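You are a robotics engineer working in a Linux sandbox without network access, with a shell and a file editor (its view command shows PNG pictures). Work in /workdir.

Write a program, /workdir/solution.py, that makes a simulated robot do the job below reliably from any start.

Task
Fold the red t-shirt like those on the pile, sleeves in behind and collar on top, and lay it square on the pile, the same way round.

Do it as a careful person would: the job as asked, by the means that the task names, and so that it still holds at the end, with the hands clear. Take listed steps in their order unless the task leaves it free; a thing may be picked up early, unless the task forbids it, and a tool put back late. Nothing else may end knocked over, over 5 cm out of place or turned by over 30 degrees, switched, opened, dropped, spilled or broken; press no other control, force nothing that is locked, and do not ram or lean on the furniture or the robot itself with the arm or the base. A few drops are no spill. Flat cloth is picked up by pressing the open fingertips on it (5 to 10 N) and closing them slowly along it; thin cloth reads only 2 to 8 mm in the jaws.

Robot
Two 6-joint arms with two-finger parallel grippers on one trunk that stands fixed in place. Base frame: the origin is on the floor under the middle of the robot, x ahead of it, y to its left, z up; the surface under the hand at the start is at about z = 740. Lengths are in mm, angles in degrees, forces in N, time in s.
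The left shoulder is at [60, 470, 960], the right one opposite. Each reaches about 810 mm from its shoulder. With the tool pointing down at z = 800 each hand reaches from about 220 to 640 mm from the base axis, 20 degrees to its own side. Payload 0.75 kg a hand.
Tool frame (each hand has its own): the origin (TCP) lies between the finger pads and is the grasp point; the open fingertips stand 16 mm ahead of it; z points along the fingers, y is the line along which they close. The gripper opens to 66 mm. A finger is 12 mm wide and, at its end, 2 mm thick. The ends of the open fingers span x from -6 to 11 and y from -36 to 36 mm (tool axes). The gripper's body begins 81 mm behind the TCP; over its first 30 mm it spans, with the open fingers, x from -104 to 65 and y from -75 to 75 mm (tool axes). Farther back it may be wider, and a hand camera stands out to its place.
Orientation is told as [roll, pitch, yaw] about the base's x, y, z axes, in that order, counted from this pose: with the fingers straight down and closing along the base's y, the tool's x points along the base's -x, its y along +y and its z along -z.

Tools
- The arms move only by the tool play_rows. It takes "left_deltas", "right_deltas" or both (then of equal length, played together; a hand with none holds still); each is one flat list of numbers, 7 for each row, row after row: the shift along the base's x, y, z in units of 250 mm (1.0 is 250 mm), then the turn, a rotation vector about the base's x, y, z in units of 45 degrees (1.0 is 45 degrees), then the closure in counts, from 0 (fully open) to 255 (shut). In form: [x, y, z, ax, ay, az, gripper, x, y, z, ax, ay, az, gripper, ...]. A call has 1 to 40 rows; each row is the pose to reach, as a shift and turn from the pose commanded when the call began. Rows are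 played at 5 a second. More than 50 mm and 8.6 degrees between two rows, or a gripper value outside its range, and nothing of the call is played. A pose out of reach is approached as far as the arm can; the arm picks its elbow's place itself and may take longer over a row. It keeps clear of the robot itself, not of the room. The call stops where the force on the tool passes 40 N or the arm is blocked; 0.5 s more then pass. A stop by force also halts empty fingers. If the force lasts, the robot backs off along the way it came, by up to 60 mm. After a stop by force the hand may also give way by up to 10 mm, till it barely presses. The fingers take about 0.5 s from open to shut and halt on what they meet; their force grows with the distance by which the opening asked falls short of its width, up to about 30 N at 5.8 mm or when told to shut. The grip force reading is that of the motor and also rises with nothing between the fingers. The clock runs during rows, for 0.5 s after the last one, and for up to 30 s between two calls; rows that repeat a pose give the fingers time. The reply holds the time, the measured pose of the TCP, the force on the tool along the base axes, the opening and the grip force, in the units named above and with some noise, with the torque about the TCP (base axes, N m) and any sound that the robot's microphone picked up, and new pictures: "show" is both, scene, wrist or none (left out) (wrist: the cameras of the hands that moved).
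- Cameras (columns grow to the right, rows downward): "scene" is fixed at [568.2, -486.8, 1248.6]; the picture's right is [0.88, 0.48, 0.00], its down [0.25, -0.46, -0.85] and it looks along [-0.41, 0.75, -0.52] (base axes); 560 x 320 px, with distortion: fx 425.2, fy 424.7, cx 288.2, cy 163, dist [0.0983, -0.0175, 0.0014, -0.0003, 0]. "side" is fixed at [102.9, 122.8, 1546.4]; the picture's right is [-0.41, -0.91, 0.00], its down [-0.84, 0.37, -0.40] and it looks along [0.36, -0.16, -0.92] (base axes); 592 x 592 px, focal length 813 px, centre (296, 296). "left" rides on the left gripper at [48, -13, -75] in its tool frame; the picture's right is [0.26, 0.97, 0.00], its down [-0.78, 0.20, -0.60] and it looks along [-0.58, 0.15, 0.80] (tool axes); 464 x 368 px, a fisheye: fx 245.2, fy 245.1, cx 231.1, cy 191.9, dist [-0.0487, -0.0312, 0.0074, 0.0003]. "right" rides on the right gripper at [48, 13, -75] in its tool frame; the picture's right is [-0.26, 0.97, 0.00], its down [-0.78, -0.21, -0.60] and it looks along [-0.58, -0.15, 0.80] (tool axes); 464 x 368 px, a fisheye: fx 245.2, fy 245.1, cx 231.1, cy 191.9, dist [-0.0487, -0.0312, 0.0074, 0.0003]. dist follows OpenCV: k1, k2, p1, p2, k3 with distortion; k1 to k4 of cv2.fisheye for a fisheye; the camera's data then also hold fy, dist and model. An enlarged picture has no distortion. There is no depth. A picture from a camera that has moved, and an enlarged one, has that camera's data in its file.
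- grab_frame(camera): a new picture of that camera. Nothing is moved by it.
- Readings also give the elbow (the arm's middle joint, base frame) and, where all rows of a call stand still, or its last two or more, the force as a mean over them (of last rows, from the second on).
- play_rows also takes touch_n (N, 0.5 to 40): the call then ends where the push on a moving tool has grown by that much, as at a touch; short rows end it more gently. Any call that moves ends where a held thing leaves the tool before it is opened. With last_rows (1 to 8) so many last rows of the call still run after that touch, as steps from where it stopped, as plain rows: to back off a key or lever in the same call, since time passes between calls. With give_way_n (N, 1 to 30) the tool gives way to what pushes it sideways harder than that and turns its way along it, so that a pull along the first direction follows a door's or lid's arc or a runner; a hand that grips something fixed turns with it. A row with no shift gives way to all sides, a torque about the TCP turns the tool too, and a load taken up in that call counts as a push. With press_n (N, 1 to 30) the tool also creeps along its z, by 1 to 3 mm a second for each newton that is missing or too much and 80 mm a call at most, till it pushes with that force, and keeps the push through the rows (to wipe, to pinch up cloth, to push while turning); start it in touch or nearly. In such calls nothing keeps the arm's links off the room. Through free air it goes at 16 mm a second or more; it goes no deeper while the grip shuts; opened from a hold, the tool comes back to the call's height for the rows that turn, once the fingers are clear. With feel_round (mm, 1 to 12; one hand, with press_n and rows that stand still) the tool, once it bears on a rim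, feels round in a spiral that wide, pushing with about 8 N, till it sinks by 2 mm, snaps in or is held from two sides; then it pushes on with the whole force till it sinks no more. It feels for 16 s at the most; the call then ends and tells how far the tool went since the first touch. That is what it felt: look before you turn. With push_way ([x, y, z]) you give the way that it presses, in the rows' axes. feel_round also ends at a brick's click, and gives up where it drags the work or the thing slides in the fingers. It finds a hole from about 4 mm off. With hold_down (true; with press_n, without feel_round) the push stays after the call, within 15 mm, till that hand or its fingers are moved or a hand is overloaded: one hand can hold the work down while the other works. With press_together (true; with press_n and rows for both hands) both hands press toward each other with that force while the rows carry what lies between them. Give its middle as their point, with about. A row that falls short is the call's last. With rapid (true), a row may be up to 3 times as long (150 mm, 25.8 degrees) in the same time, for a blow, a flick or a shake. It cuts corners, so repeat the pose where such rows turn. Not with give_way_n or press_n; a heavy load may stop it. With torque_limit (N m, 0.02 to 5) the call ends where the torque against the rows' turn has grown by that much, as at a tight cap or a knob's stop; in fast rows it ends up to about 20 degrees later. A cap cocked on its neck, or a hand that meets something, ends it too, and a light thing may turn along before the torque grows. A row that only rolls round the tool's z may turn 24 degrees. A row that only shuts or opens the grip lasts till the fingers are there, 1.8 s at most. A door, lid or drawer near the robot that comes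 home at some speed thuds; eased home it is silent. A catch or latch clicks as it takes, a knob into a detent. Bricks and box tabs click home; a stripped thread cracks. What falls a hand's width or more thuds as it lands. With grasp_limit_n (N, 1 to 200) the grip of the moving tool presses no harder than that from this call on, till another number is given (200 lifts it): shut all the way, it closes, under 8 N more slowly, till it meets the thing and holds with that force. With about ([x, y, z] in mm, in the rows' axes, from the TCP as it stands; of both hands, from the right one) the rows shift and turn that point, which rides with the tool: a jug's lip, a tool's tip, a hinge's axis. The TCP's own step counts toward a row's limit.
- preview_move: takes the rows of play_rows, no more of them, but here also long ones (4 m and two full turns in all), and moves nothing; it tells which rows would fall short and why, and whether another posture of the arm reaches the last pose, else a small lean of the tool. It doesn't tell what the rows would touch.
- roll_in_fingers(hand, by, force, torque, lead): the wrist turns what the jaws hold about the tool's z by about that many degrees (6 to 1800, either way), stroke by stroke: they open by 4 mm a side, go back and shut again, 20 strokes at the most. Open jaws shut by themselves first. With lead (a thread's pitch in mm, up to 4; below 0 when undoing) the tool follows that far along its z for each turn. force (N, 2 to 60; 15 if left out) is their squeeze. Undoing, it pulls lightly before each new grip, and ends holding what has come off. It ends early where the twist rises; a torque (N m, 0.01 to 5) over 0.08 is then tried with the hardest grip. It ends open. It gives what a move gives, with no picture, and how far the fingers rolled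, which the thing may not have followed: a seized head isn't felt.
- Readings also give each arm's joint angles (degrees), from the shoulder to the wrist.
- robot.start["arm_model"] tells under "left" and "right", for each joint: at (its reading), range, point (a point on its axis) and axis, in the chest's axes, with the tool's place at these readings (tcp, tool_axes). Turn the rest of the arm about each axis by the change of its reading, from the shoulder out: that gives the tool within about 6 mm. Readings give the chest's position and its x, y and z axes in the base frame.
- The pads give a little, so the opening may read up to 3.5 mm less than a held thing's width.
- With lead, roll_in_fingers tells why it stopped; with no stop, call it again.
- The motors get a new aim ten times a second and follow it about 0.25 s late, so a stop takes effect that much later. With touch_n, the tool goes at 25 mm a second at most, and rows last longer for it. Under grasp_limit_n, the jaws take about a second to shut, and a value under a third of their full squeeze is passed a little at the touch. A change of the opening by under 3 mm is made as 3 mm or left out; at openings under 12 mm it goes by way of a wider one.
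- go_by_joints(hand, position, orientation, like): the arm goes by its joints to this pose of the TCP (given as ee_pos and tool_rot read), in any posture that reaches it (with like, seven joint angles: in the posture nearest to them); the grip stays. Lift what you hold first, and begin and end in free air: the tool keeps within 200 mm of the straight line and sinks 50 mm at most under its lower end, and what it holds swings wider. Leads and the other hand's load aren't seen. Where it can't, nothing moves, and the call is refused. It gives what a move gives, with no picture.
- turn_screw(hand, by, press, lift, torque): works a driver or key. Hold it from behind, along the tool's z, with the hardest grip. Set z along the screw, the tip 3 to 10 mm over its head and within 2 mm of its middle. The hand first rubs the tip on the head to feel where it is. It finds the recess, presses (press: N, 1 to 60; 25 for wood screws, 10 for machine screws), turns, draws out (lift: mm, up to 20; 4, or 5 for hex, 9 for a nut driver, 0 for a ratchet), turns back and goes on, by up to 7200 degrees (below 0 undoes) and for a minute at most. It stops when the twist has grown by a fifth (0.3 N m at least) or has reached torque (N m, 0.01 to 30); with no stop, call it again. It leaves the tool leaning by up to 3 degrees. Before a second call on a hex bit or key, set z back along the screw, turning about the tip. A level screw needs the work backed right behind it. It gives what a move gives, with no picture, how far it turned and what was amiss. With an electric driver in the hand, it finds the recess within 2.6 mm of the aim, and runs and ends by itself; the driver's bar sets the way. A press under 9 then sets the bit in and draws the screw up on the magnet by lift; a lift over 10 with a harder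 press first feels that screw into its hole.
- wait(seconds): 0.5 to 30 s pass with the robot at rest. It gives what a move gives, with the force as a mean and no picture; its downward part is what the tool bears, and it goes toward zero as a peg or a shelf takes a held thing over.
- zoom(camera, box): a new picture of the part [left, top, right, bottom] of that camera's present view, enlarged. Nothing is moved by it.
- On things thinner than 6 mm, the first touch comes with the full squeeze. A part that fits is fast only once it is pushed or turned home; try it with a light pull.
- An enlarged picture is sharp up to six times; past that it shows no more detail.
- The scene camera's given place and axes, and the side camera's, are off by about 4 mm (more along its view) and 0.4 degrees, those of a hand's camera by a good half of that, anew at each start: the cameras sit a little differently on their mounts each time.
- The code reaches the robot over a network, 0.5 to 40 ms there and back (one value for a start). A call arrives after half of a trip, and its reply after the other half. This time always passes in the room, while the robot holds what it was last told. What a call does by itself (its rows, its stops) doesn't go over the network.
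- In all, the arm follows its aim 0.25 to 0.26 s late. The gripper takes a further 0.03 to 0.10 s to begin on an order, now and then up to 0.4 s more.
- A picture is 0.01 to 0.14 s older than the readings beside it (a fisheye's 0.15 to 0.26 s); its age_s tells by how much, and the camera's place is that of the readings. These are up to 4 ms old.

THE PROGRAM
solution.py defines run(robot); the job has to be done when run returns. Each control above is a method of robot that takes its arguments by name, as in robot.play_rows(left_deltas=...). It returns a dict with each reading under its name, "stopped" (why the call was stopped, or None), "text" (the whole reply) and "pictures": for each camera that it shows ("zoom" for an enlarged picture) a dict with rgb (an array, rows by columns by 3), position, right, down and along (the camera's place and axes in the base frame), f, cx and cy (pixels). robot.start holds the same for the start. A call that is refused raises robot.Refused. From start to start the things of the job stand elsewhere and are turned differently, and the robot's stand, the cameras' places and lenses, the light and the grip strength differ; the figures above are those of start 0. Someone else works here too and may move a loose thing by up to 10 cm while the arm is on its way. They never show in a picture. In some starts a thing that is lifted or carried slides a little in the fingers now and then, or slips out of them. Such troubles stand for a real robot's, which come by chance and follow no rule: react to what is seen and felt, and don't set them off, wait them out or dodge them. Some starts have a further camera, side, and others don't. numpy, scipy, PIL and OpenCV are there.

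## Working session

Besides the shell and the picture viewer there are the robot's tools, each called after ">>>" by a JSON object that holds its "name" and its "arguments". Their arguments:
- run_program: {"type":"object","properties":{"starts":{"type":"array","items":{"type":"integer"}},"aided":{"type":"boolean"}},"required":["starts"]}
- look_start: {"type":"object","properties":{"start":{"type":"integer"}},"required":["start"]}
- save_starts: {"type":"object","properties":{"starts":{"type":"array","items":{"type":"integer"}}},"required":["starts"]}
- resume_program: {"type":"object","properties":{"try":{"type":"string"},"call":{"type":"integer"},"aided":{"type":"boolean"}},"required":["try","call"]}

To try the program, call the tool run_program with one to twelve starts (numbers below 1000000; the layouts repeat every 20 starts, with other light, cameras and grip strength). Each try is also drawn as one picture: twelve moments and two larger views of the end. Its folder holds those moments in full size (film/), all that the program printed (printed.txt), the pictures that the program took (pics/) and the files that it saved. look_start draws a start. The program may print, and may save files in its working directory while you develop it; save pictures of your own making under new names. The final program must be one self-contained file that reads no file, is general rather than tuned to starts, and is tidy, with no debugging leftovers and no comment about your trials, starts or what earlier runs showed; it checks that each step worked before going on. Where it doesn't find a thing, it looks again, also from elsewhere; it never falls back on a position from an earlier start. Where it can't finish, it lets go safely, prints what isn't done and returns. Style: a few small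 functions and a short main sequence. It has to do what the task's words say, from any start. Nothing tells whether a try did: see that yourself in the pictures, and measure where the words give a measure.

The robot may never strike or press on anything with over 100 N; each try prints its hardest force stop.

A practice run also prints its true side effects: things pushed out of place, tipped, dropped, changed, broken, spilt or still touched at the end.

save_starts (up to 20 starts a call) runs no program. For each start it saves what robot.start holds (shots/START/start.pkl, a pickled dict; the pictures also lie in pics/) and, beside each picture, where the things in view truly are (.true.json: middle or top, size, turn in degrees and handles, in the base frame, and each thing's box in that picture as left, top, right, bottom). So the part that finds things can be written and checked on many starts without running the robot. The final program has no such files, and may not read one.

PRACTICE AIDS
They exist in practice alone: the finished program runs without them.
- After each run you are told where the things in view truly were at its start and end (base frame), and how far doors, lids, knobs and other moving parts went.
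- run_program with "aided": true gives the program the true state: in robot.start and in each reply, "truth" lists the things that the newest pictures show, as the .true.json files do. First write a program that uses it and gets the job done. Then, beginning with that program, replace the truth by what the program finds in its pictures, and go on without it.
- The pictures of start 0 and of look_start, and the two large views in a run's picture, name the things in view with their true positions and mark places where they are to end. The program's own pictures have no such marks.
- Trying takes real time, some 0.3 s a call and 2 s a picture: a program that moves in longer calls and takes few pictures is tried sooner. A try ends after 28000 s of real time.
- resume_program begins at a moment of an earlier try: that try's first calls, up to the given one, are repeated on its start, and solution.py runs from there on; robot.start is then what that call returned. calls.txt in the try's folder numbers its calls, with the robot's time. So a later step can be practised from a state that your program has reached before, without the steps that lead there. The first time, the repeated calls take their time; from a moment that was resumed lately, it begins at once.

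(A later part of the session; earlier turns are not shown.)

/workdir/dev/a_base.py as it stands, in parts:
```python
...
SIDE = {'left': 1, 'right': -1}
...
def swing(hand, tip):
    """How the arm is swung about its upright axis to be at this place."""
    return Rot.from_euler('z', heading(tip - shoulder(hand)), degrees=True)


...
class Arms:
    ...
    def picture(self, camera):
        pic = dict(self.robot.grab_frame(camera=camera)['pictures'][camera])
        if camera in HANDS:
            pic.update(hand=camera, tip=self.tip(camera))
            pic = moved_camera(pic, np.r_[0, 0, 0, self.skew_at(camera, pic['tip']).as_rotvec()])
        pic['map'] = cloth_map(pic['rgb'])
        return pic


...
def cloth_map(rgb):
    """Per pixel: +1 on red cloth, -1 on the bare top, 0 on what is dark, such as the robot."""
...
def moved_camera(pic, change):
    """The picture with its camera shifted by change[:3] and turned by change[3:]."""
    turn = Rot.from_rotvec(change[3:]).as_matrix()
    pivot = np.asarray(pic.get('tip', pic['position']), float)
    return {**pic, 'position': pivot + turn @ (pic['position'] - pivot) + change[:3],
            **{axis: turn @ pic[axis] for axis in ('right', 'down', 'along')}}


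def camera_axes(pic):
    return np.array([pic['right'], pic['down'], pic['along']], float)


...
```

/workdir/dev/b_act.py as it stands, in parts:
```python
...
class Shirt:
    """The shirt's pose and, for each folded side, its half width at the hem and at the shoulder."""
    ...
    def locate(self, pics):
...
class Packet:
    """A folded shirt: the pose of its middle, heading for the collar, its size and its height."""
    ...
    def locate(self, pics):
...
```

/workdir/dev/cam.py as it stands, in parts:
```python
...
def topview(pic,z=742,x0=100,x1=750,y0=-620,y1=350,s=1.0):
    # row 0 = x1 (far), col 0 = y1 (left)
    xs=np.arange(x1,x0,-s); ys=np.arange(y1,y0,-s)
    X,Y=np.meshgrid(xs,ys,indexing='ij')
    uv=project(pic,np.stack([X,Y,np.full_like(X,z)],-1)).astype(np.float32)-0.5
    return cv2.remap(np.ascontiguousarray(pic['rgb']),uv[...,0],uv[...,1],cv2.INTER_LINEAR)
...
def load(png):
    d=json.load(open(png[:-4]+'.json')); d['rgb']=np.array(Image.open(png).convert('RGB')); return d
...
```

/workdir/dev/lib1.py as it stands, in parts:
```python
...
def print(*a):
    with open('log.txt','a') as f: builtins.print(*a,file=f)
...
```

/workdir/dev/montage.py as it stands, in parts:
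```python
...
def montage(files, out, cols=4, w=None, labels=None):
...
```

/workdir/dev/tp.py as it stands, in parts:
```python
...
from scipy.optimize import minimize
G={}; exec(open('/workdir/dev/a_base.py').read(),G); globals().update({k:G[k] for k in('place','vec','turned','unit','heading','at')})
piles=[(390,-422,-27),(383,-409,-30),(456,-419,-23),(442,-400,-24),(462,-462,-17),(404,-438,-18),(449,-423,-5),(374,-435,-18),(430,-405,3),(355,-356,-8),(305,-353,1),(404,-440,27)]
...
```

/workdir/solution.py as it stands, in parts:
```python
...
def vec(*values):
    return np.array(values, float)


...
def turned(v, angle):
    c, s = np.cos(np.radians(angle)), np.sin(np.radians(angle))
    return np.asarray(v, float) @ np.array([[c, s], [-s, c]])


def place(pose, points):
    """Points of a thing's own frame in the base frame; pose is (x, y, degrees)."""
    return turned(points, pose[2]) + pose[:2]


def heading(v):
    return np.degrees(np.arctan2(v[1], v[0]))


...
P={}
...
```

View /workdir/dev/m2.png

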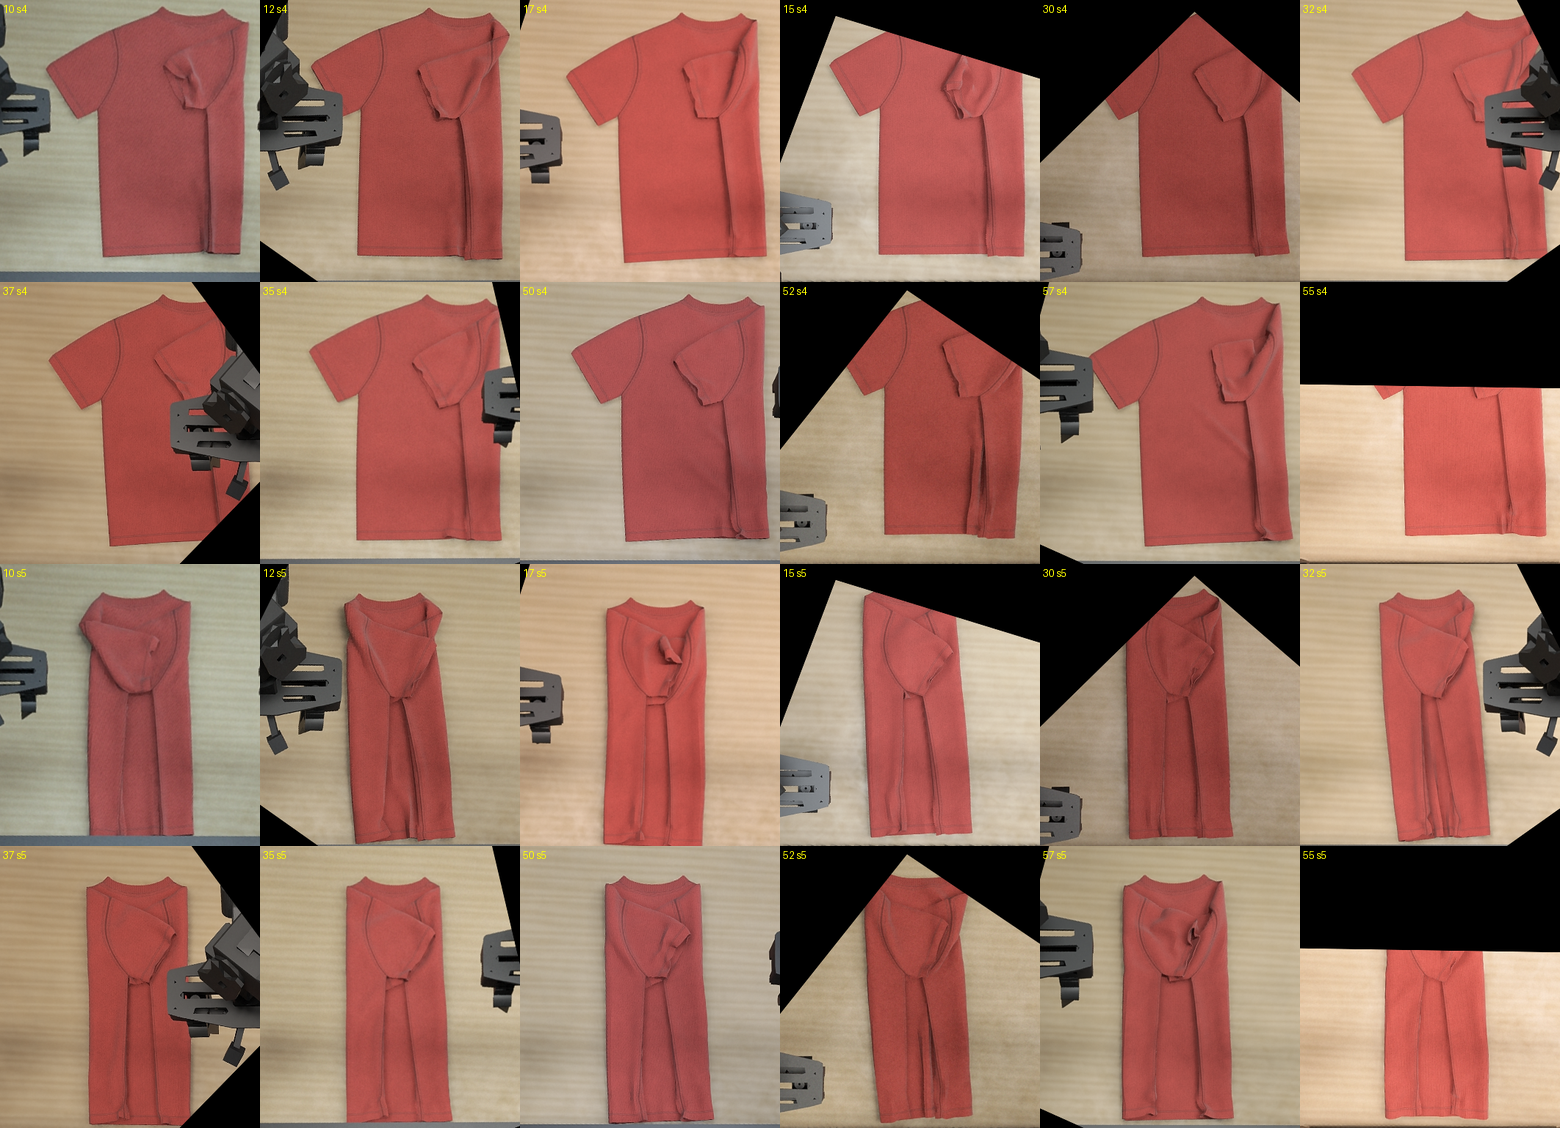

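View /workdir/runs/016_start55/film.png

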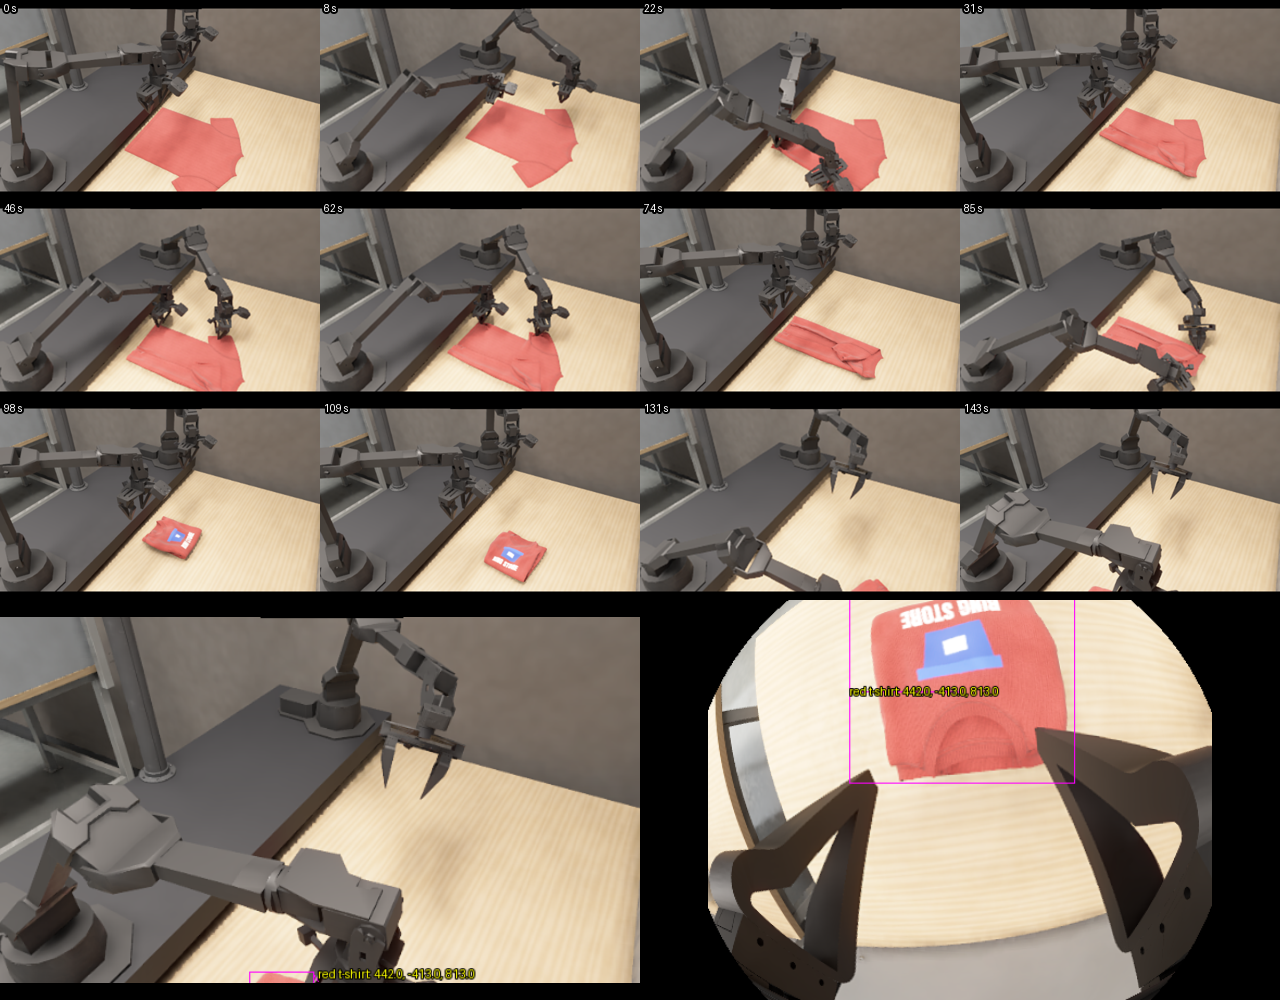

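```bash
cd /workdir/dev; cat sv.py; cat > zs.py <<'E'
import sys,glob,re
from cam import *; from montage import montage
run,idx,cols,w=sys.argv[1],int(sys.argv[2]),int(sys.argv[3]),int(sys.argv[4]); ims=[];L=[]
for st in sys.argv[5:]:
    d=f'/workdir/runs/{run}_start{st}/'; fs=sorted(glob.glob(d+'pics/*_side.png')); p=load(fs[idx])
    l=[x for x in open(d+'log.txt') if x.startswith('survey')][idx-1]; x,y,a=map(float,re.search(r'\[(.*?)\]',l)[1].split())
    im=topview(p,z=745,x0=x+210,x1=x+470,y0=y-150,y1=y+150,s=.8).copy()
    f=lambda u,v:(int((150-(v*np.cos(np.radians(a))+u*np.sin(np.radians(a))))/.8),int((470-(u*np.cos(np.radians(a))-v*np.sin(np.radians(a))))/.8))
    for s in ((1,) if idx<5 else (-1,1)):
        cv2.line(im,f(200,-94*s),f(440,-94*s),(0,255,255),1)
    s=1 if idx<5 else -1
    cv2.polylines(im,[np.int32([f(u,s*(v-170)) for u,v in [(265,166),(247,205),(343,260),(407,143),(430,85)]])],False,(0,255,0),1)
    ims.append(im); L.append(f'{st}')
montage(ims,'/workdir/dev/m1.png',cols,w,L)
E
python3 zs.py 016 3 4 375 10 12 17 15 30 32 37 35 50 52 57 55; grep -h "^pinch" ../runs/016_start10/log.txt | cut -c1-60; for s in 10 12 17 15 30 32 37 35 50 52 57 55; do echo -n "$s: "; grep -h "^pinch" ../runs/016_start$s/log.txt | head -1 | cut -c1-40 | tr '\n' ' '; grep "fold:583.* r aim" ../runs/016_start$s/log.txt | head -1 | cut -c1-130; done
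```

```text
import sys,glob
from cam import *; from montage import montage
# rectified side (or left cam) views at each survey
run=sys.argv[1]; idx=[int(i) for i in sys.argv[2].split(',')]; cols=int(sys.argv[3]); w=int(sys.argv[4]); ims=[];L=[]
for st in sys.argv[5:]:
    d=f'/workdir/runs/{run}_start{st}/pics/'; fs=sorted(glob.glob(d+'*_side.png'))
    for i in idx:
        if i>=len(fs): ims.append(np.zeros((300,300,3),np.uint8)); L.append(''); continue
        ims.append(topview(load(fs[i]),z=748,x0=180,x1=680,y0=-230,y1=230,s=1.3)); L.append(f'{st} s{i}')
montage(ims,'/workdir/dev/m1.png',cols,w,L)
pinch right 2.1 shift [-6.6  6.6] lean [-2.2 -3.3] skew [-1.
pinch left 0.0 shift [-1.8 -3.4] lean [-0.3 -4. ] skew [0.7 
pinch left 3.7 shift [ -5.  -16.9] lean [-0.1 -1. ] skew [0.
pinch left 2.4 shift [-5.7 -3.9] lean [-2.1  3.4] skew [1.3 
pinch right 2.4 shift [-12.4   3.3] lean [-0.1  4. ] skew [-
pinch left 3.4 shift [-0.5  4.5] lean [-15.2  28.9] skew [0.
pinch right 3.5 shift [0.4 3.9] lean [-10.7 -22. ] skew [-2.
pinch right 7.2 shift [-3.6  8. ] lean [ -0.  -18.1] skew [-
10: pinch right 2.1 shift [-6.6  6.6] lean [   fold:583 t=37.2/395 r aim=[493.7  38.8 760.   29.8   0.    0. ] lag=[-1.3 -4.3  0.3] F=[-1.2, -1.8, 1.5] gap=2.0
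12: pinch right 6.1 shift [ 1.3 -0.5] lean [   fold:583 t=29.5/275 r aim=[501.6  31.7 760.   29.8   0.    0. ] lag=[-4.  -5.1 -3. ] F=[-2.5, -3.3, 1.2] gap=2.3
17: pinch right 2.4 shift [-3.3  3.9] lean [   fold:583 t=24.8/207 r aim=[497.   36.  760.   29.8   0.    0. ] lag=[-2.  -6.3 -2.6] F=[-2.0, -1.6, 2.3] gap=2.2
15: pinch right 2.4 shift [-3.2 -6.8] lean [   fold:583 t=30.6/287 r aim=[497.1  25.4 760.   29.8   0.    0. ] lag=[-3.7 -6.5 -4. ] F=[-4.1, -5.1, 1.1] gap=2.4
30: pinch right 2.7 shift [-4.3  4.5] lean [   fold:583 t=30.7/282 r aim=[496.   36.7 760.   29.8   0.    0. ] lag=[-1.4 -5.2 -3.7] F=[-2.1, -3.2, 1.4] gap=2.7
32: pinch right 3.1 shift [0.1 1.7] lean [-2   fold:583 t=24.6/228 r aim=[500.4  33.9 760.   29.8   0.    0. ] lag=[-3.9 -5.8 -4.8] F=[-3.2, -3.5, 1.1] gap=3.1
37: pinch right 2.5 shift [-4.3  7.6] lean [   fold:583 t=28.7/268 r aim=[496.   39.7 760.   29.8   0.    0. ] lag=[-1.9 -7.  -3.6] F=[-4.2, -6.4, 1.1] gap=2.5
35: pinch right 2.0 shift [-7.5 -7.2] lean [   fold:583 t=25.6/229 r aim=[492.8  25.  760.   29.8   0.    0. ] lag=[-2.6 -3.5 -1.2] F=[-1.4, -0.5, 1.8] gap=2.0
50: pinch right 3.0 shift [-3.9  4. ] lean [   fold:583 t=24.7/233 r aim=[496.4  36.2 760.   29.8   0.    0. ] lag=[-4.5 -6.4 -1.9] F=[-3.2, -3.8, 1.5] gap=3.0
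52: pinch right 3.0 shift [ 1.4 -2.4] lean [   fold:583 t=30.4/279 r aim=[501.8  29.7 760.   29.8   0.    0. ] lag=[-3.5 -3.9 -6.2] F=[-5.1, -5.4, 1.7] gap=3.0
57: pinch right 2.2 shift [-3.4  6.5] lean [   fold:583 t=29.2/262 r aim=[497.   38.7 760.   29.8   0.    0. ] lag=[-1.6 -7.3 -2.1] F=[-5.3, -4.8, 1.4] gap=2.2
55: pinch right 2.9 shift [-2.6 -6.1] lean [   fold:583 t=25.1/207 r aim=[497.8  26.1 760.   29.8   0.    0. ] lag=[-1.7 -4.8 -3.1] F=[-2.6, -3.7, 1.8] gap=2.8
```

View /workdir/dev/m1.png

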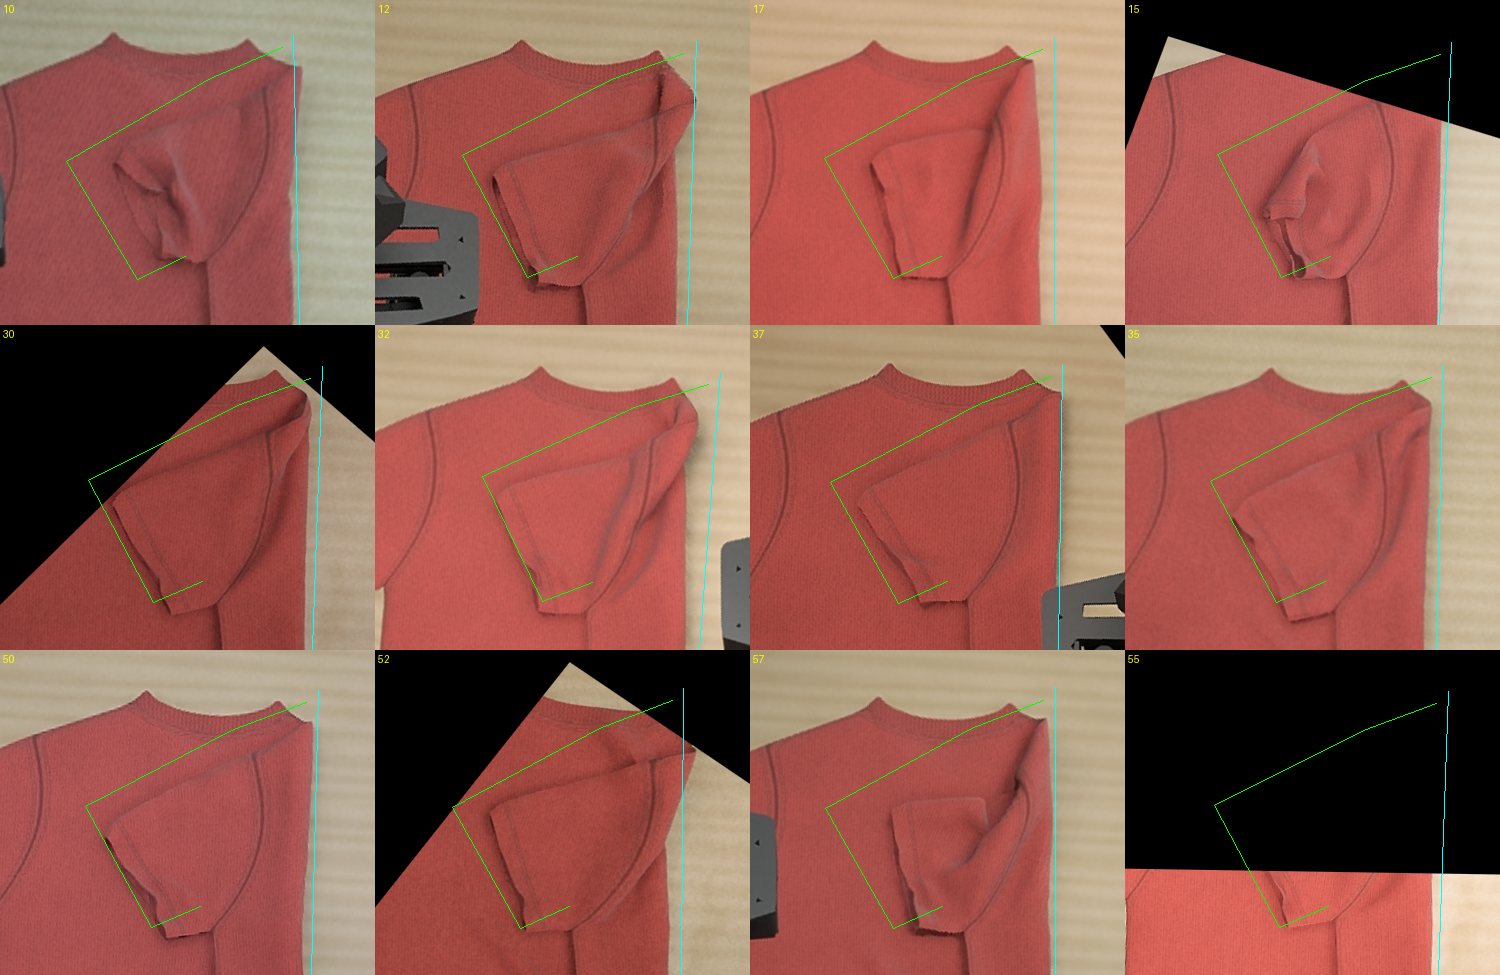

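```bash
cd /workdir/dev; for s in 10 12 15 18 2 3 31 4 7 79 8 9; do echo -n "$s:$(head -1 ../runs/013_start$s/log.txt | grep -o "'s': [0-9.]*") "; done; echo; sed -i "s/L.append(f'{st}')/L.append(f'{st} '+''.join(re.findall(r\"'(?:s|tw1|arc1|b1|dx1)': [-0-9.]*\",open(d+'log.txt').readline())).replace(\"'\",' '))/" zs.py; python3 zs.py 013 3 6 260 10 12 15 18 2 3 31 4 7 79 8 9; cp m1.png m2.png; python3 zs.py 014 3 6 260 2 31 3 15 4 7 10 12 79 8 14 17; cat > st.py <<'E'
from PIL import Image
a,b=Image.open('/workdir/dev/m2.png'),Image.open('/workdir/dev/m1.png'); c=Image.new('RGB',(max(a.width,b.width),a.height+b.height)); c.paste(a,(0,0)); c.paste(b,(0,a.height)); c.save('/workdir/dev/m2.png')
E
python3 st.py
```

```text
10:'s': 0.4 12:'s': 0.4 15:'s': 0.7 18: 2: 3:'s': 0.7 31:'s': 0.4 4: 7: 79: 8:'s': 0.7 9: 
```

View /workdir/dev/m2.png

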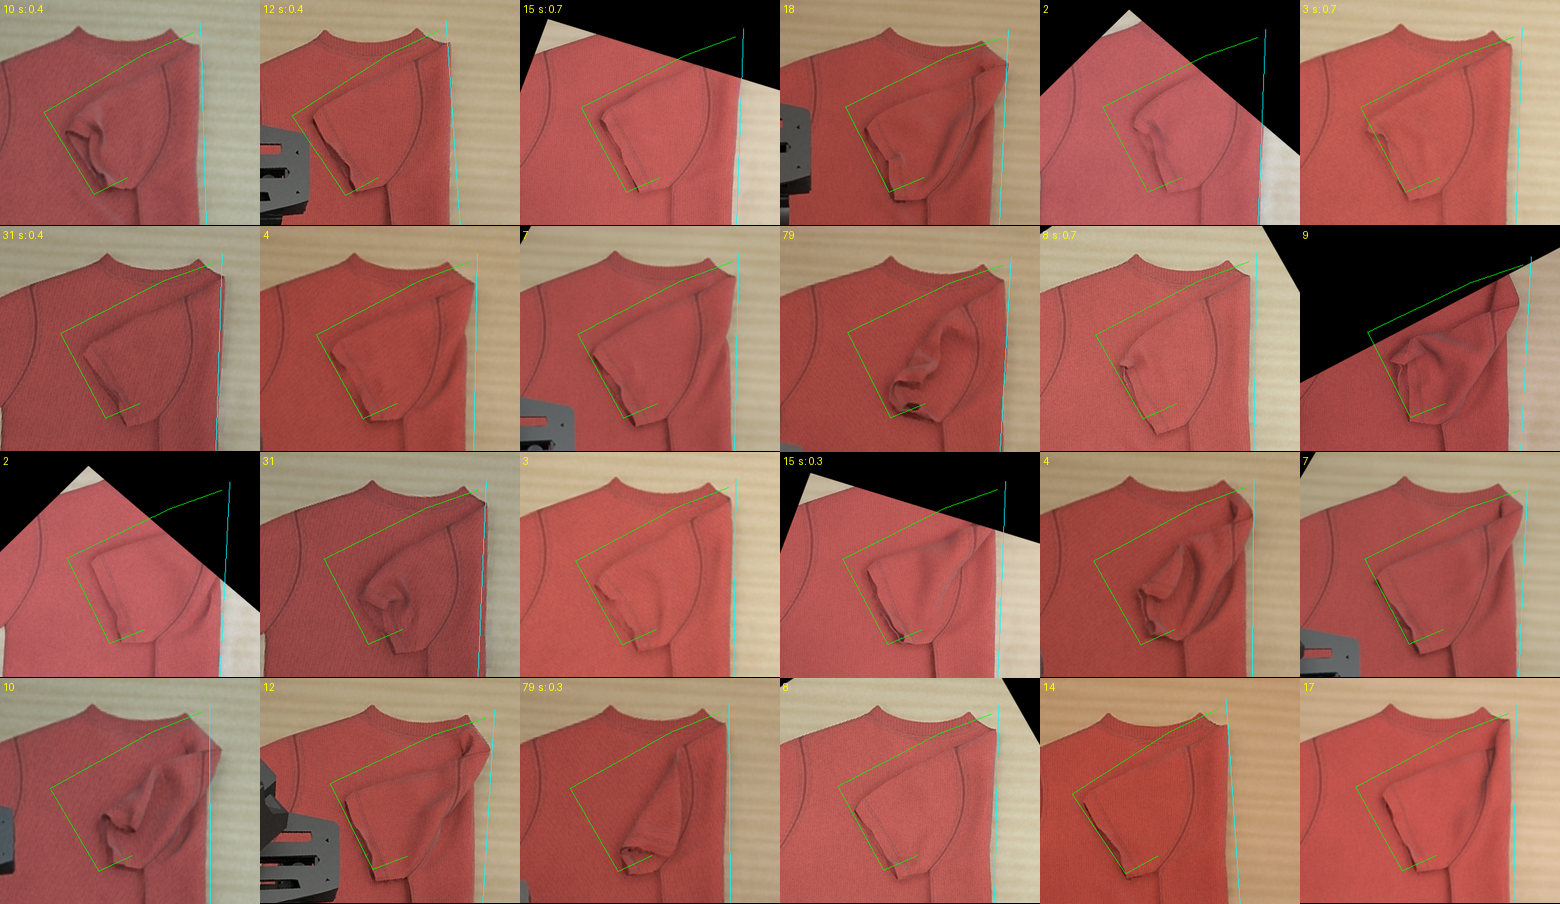

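```bash
cd /workdir/dev; python3 sv.py 013 4,5,6 6 260 15 3 8 4 ; for s in 15 3 8; do grep "^pinch\|ABORT\|>>" ../runs/013_start$s/log.txt | cut -c1-22 | tr '\n' '|'; echo; done; grep -B6 ABORT ../runs/013_start8/log.txt | cut -c1-260
```

```text
pinch right 0 2.7 {'ga|pinch left 0 2.4 {'gap|pinch left 0 0.0 {'gap|pinch right 0 2.1 {'ga|pinch left 1 2.4 {'gap|pinch left 0 1.8 {'gap|pinch right 0 2.1 {'ga|pinch right 0 3.3 {'ga|pinch right 1 4.5 {'ga|
pinch right 0 3.2 {'ga|pinch left 0 2.2 {'gap|pinch left 0 0.0 {'gap|pinch right 0 2.2 {'ga|pinch left 1 2.2 {'gap|pinch left 0 3.2 {'gap|pinch right 0 2.4 {'ga|pinch right 0 6.8 {'ga|
pinch right 0 2.5 {'ga|pinch left 0 2.1 {'gap|pinch left 0 0.0 {'gap|pinch right 0 3.4 {'ga|pinch left 1 0.0 {'gap|pinch left 2 2.1 {'gap|   >> ['left hand out |ABORT lower|
  pinch:494 t=95.5/1262 r aim=[ 622.4  -38.5  780.5 -125.1  -19.2  -41.2] lag=[-5.4 -0.4 -1.9] F=[0.9, 0.0, 1.7] gap=50.9
shift left [-10.7 -18.8] lean [-15.   20.3]
shift right [-9.3 21.3] lean [-19.2 -41.2]
  pinch:501 t=96.4/1266 l aim=[591.5  94.9 781.  141.6 -14.9  15.1] lag=[0. 0. 0.] F=[-0.5, 1.0, 1.4] gap=50.9
  pinch:501 t=96.4/1266 r aim=[ 615.2  -18.7  774.  -118.6  -19.9  -48.2] lag=[0. 0. 0.] F=[1.0, 0.9, 1.9] gap=50.9
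   >> ['left hand out of reach, approached as far as the arm can: row 1 (row 1: joint 6 at its end (1 is at the shoulder); short by 21.0 mm and 1.0 degrees)', "left joints allow a turn about the tool's z of: [350.0, 0.0]", "right joints allow a turn about the 
ABORT lower
```

View /workdir/dev/m1.png

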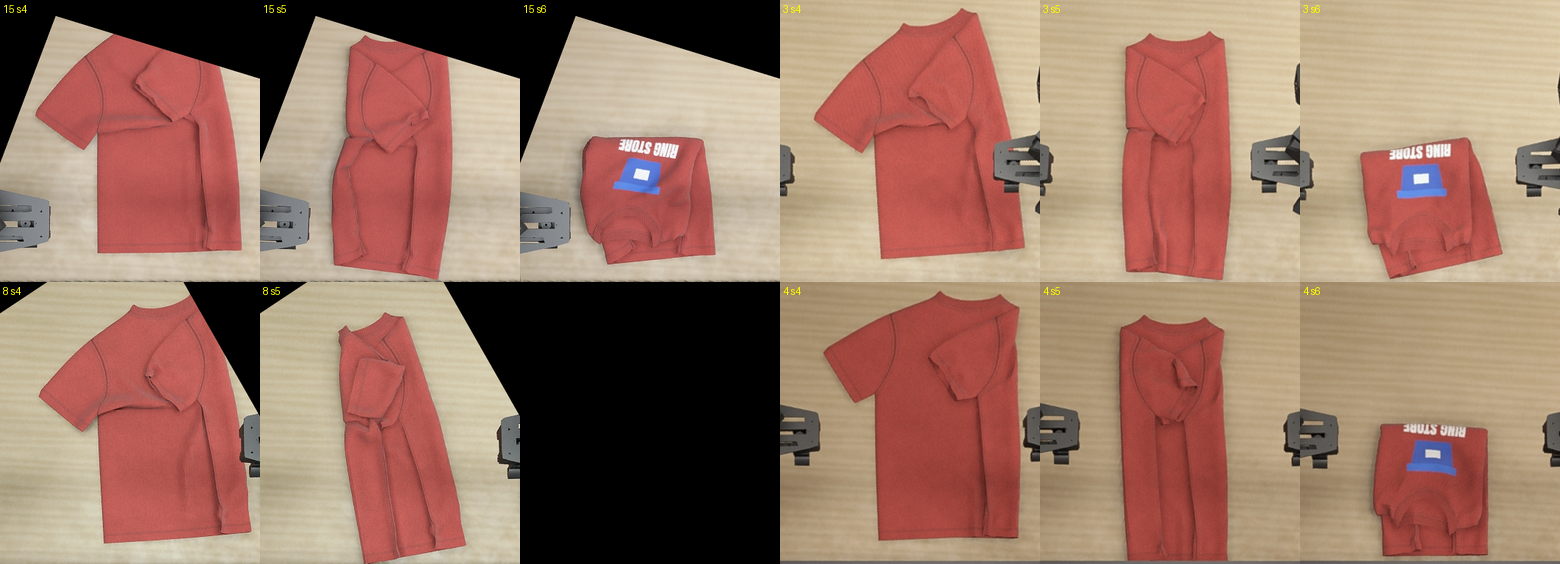

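```bash
cd /workdir/dev; cat > tf.py <<'E'
import numpy as np,os,re,ast,sys
from scipy.optimize import least_squares
os.chdir('/tmp/mock'); np.set_printoptions(precision=0,suppress=True,linewidth=200)
G={}; exec(open('/workdir/solution.py').read(),G); P=G['P']; place=G['place']; vec=G['vec']; turned=G['turned']; heading=G['heading']; wr=G['wrapped']
def ang(r,guess):
    q=np.array(r['corners'])[:,:2]; q=turned(q-q.mean(0),-guess); q=q[np.argsort(np.arctan2(q[:,1],q[:,0]))]
    return guess+(heading(q[1]+q[2]-q[0]-q[3])+heading(q[2]+q[3]-q[0]-q[1])-90)/2
D=[]
for st in sys.argv[2:]:
    L=open(f'/workdir/runs/{sys.argv[1]}_start{st}/log.txt').read().split('\n'); k=[i for i,l in enumerate(L) if l.startswith('tow')]
    if not k: continue
    P.update(G['BASE']); P.update(eval(L[0])); s,p,h=[vec(*map(float,x.split())) for x in re.findall(r'\[(.*?)\]',L[k[0]])[:3]]
    tips,a=G['trail'](s,p,h); tips=np.array(tips); first=np.argmax(tips[:,2]>761)
    red=[ast.literal_eval(l[9:]) for l in L[k[0]:] if l.startswith('TRUE red')]; r0=[ast.literal_eval(l[9:]) for l in L[:k[0]] if l.startswith('TRUE red')][-1]
    D.append((st,s,h,tips,first,ang(r0,s[2]),ang(red[0],a[first-1]),ang(red[-1],p[2])))
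    print(st,'start',round(D[-1][5]-s[2]),'table',round(D[-1][6]-a[first-1]),'end',round(D[-1][7]-p[2]),'turn at corner',round(a[P['k']]-p[2]))
def sim(x,d):
    st,s,h,tips,first,a0,a1,a2=d; th=np.radians(a0+heading(h)+x[2]); g=np.r_[[place(s,h)],tips[:,:2]]; out=[]
    for i,v in enumerate(np.diff(g,axis=0)):
        for _ in range(4): th+=np.sin(np.arctan2(v[1],v[0])-th)*np.linalg.norm(v)/4/np.interp(tips[i,2]-741,(14,100),x[:2])
        out.append(np.degrees(th)-heading(h)-x[2])
    return out[first-1]-a1,out[-1]-a2
r=least_squares(lambda x:np.ravel([sim(x,d) for d in D]),[158,158,0],loss='soft_l1',f_scale=3); print(r.x,r.fun.reshape(-1,2).T)
E
python3 tf.py 016 10 12 17 15 30 32 37 35 50 52 57 55
```

```text
10 start -1 table 8 end -5 turn at corner 67
12 start -2 table -1 end -22 turn at corner 78
17 start 0 table 1 end -9 turn at corner 61
15 start -2 table -6 end -13 turn at corner 66
30 start 2 table 4 end 1 turn at corner 48
32 start -4 table -8 end -16 turn at corner 68
35 start -2 table -1 end -6 turn at corner 47
50 start 1 table -6 end 7 turn at corner 13
52 start 0 table 0 end 2 turn at corner 38
57 start -2 table -1 end 5 turn at corner 28
55 start -1 table -3 end 0 turn at corner 27
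[118.7  83.1  -8.5] [[-7.5  3.9  1.6 11.5 -5.2  9.6  3.  -0.5  0.4  0.   1.2]
 [-6.4  7.9 -1.6  2.  -6.1  3.8  0.  -1.7 -3.7 -3.9  0.3]]
```

```bash
cd /workdir/dev; cat > rp.py <<'E'
import sys,glob,re,os,copy,numpy as np
from cam import load
os.chdir('/tmp/mock'); np.set_printoptions(precision=0,suppress=True,linewidth=220)
G={}; exec(open('/workdir/dev/a_base.py').read()+open('/workdir/dev/b_act.py').read(),G); globals().update({k:G[k] for k in('Rot','vec','Shirt','Packet','swing','camera_axes','moved_camera','cloth_map','SIDE')})
run=sys.argv[1]
for st in sys.argv[2:]:
    d=f'/workdir/runs/{run}_start{st}/'; fs=sorted(glob.glob(d+'pics/*.png')); k=[i for i,f in enumerate(fs) if f.endswith('side.png')][1:]
    logs=[l for l in open(d+'log.txt') if l.startswith('survey')]; skew={h:Rot.identity() for h in SIDE}; out=[]; prev=None
    for n,(i,l) in enumerate(zip(k,logs)):
        pics=[]
        for f in fs[i-3:i]:
            p=load(f); h=f.split('_')[-1][:-4]; p={k:(np.array(v) if isinstance(v,list) else v) for k,v in p.items()}
            if h in SIDE:
                tip=vec(300,200*SIDE[h],1010); p.update(hand=h,tip=tip); p=moved_camera(p,np.r_[0,0,0,(swing(h,tip)*skew[h]*swing(h,tip).inv()).as_rotvec()])
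            p['map']=cloth_map(p['rgb']); pics.append(p)
        pose=vec(*map(float,re.search(r'\[(.*?)\]',l)[1].split()))
        def make(n):
            if n>=5: return Packet(pose+(8,8,3),753,(70,25))
            t=Shirt(); t.sides={h:vec(85,85) for h in ('right','left')[:(0,0,1,1,2)[n]]}; return t
        t=make(n); views,seen=t.locate(pics); alt=''
        if n in(1,3): alt=f' next{make(n+1).locate(pics)[1]:.2f}'
        if n in(2,4): alt=f' prev{make(n-1).locate(pics)[1]:.2f}'
        if n==4: q=Packet(vec(340,0,180),753,(70,25)); alt+=f' next{q.locate(pics)[1]:.2f}'
        if n==5: alt=f' prev{make(4).locate(pics)[1]:.2f}'
        out.append(f"{float(l.split()[-1]):.2f}/{seen:.2f}{t.pose-pose}{alt}")
        if n<5:
            for p,v in zip(pics[:2],views):
                fr=swing(p['hand'],p['tip']); skew[p['hand']]=fr.inv()*Rot.from_matrix(camera_axes(v).T@camera_axes(p))*fr*skew[p['hand']]
    print(st,' | '.join(out).replace('-0.','0').replace('. ',' ').replace('.]',']'),flush=True)
E
(python3 rp.py 016 10 12 17 15 30 32 & python3 rp.py 016 37 35 50 52 57 55; wait) 2>&1
```

```text
37 1.00/0.97[ 1  1 0] | 1.00/0.96[0  0 0] next0.68 | 1.00/0.94[ 3 0  0] prev0.56 | 1.00/0.91[ 3 0  0] next0.61 | 0.92/0.87[ 3 -1 0] prev0.59 next0.65
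10 1.00/0.97[ 0 0  0] | 1.00/0.96[-4  0 0] next0.67 | 0.98/0.96[0 0 0] prev0.57 | 1.00/0.93[-1 -1  0] next0.62 | 0.97/0.87[ 2  3 0] prev0.72 next0.71 | 0.80/0.75[-1 -4  0] prev0.27 | 0.84/0.65[-5 -2 -1]
35 1.00/0.97[0 -1  0] | 1.00/0.91[-2 -1  0] next0.67 | 0.98/0.88[-1  0  0] prev0.52 | 1.00/0.90[-1 -1  0] next0.60 | 0.95/0.85[2 3 0] prev0.61 next0.67 | 1.00/1.00[-2  0  0] prev0.52 | 0.98/0.73[-1  3  0]
12 1.00/0.99[ 1 -2  0] | 1.00/0.92[-2 -2  1] next0.67 | 1.00/0.89[ 2 -1  0] prev0.52 | 0.98/0.90[ 3 0  0] next0.60 | 0.91/0.73[ 7 -5  1] prev0.50 next0.60 | 1.00/0.85[4 1 0] prev0.53 | 1.00/0.76[5 1 0]
50 1.00/0.98[ 0 0 0] | 1.00/0.92[-3 -1  0] next0.68 | 0.98/0.91[ 1 -2  0] prev0.53 | 0.99/0.95[ 2 -2  0] next0.62 | 0.91/0.84[6 0 1] prev0.56 next0.64 | 1.00/0.91[ 1  0 0] prev0.53 | 1.00/0.78[ 3 -1  1]
17 1.00/0.97[ 2 -1 0] | 1.00/0.95[0 0 0] next0.68 | 1.00/0.91[ 5  0 0] prev0.53 | 1.00/0.88[ 4  1 0] next0.56 | 0.87/0.82[ 2 -2 0] prev0.51 next0.60 | 0.98/0.93[ 3 0 0] prev0.51 | 0.97/0.78[-4 -2 -1]
52 1.00/0.96[-1 -1  0] | 0.98/0.95[-2 -1  0] next0.67 | 0.94/0.90[-1  1 0] prev0.40 | 0.96/0.94[0 1 0] next0.60 | 0.98/0.91[-3 12 -2] prev0.63 next0.67 | 1.00/0.96[1 2 0] prev0.42 | 0.98/0.95[-2  2  0]
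15 0.96/0.96[0 -2  0] | 0.95/0.91[-1 -2  1] next0.67 | 0.96/0.92[ 1 0  0] prev0.37 | 0.95/0.91[ 2 -1  0] next0.62 | 0.96/0.84[ 2 -5  0] prev0.61 next0.71 | 1.00/0.91[-1  1  1] prev0.52 | 1.00/0.75[-2  0  3]
57 0.95/0.92[ 1 -2  0] | 1.00/0.96[-3 -1  0] next0.68 | 1.00/0.93[ 3 -2  0] prev0.52 | 0.99/0.94[ 6 -2  0] next0.61 | 1.00/0.93[ 6 -2  1] prev0.66 next0.69 | 1.00/1.00[8 0 0] prev0.42 | 0.90/0.62[-18 -14  14]
30 0.98/0.76[-1 -1 0] | 0.96/0.95[0 -2  1] next0.67 | 0.96/0.86[ 1 -1  0] prev0.27 | 0.95/0.94[ 0 -1 0] next0.61 | 0.98/0.82[-2 -2 -1] prev0.53 next0.58 | 0.89/0.98[0 1 0] prev0.42 | 0.93/0.85[ 3 -1  2]
55 1.00/1.00[0 0 0] | 1.00/1.00[ 1  0 0] next0.69 | 1.00/0.97[-1  2 0] prev0.56 | 0.92/0.92[ 0  2 0] next0.54 | 1.00/1.00[-2  2 0] prev0.72 next0.71 | 1.00/1.00[-2  5  1] prev0.21 | 1.00/1.00[0 0  0]
32 1.00/0.98[ 1  1 0] | 1.00/0.95[-1  0 0] next0.68 | 1.00/0.92[ 0  1 0] prev0.37 | 0.99/0.92[-1  2 -1] next0.61 | 0.98/0.90[0 0 0] prev0.40 next0.69 | 0.98/0.84[0  0 -1] prev0.49 | 0.93/0.75[-6 0  1]
```

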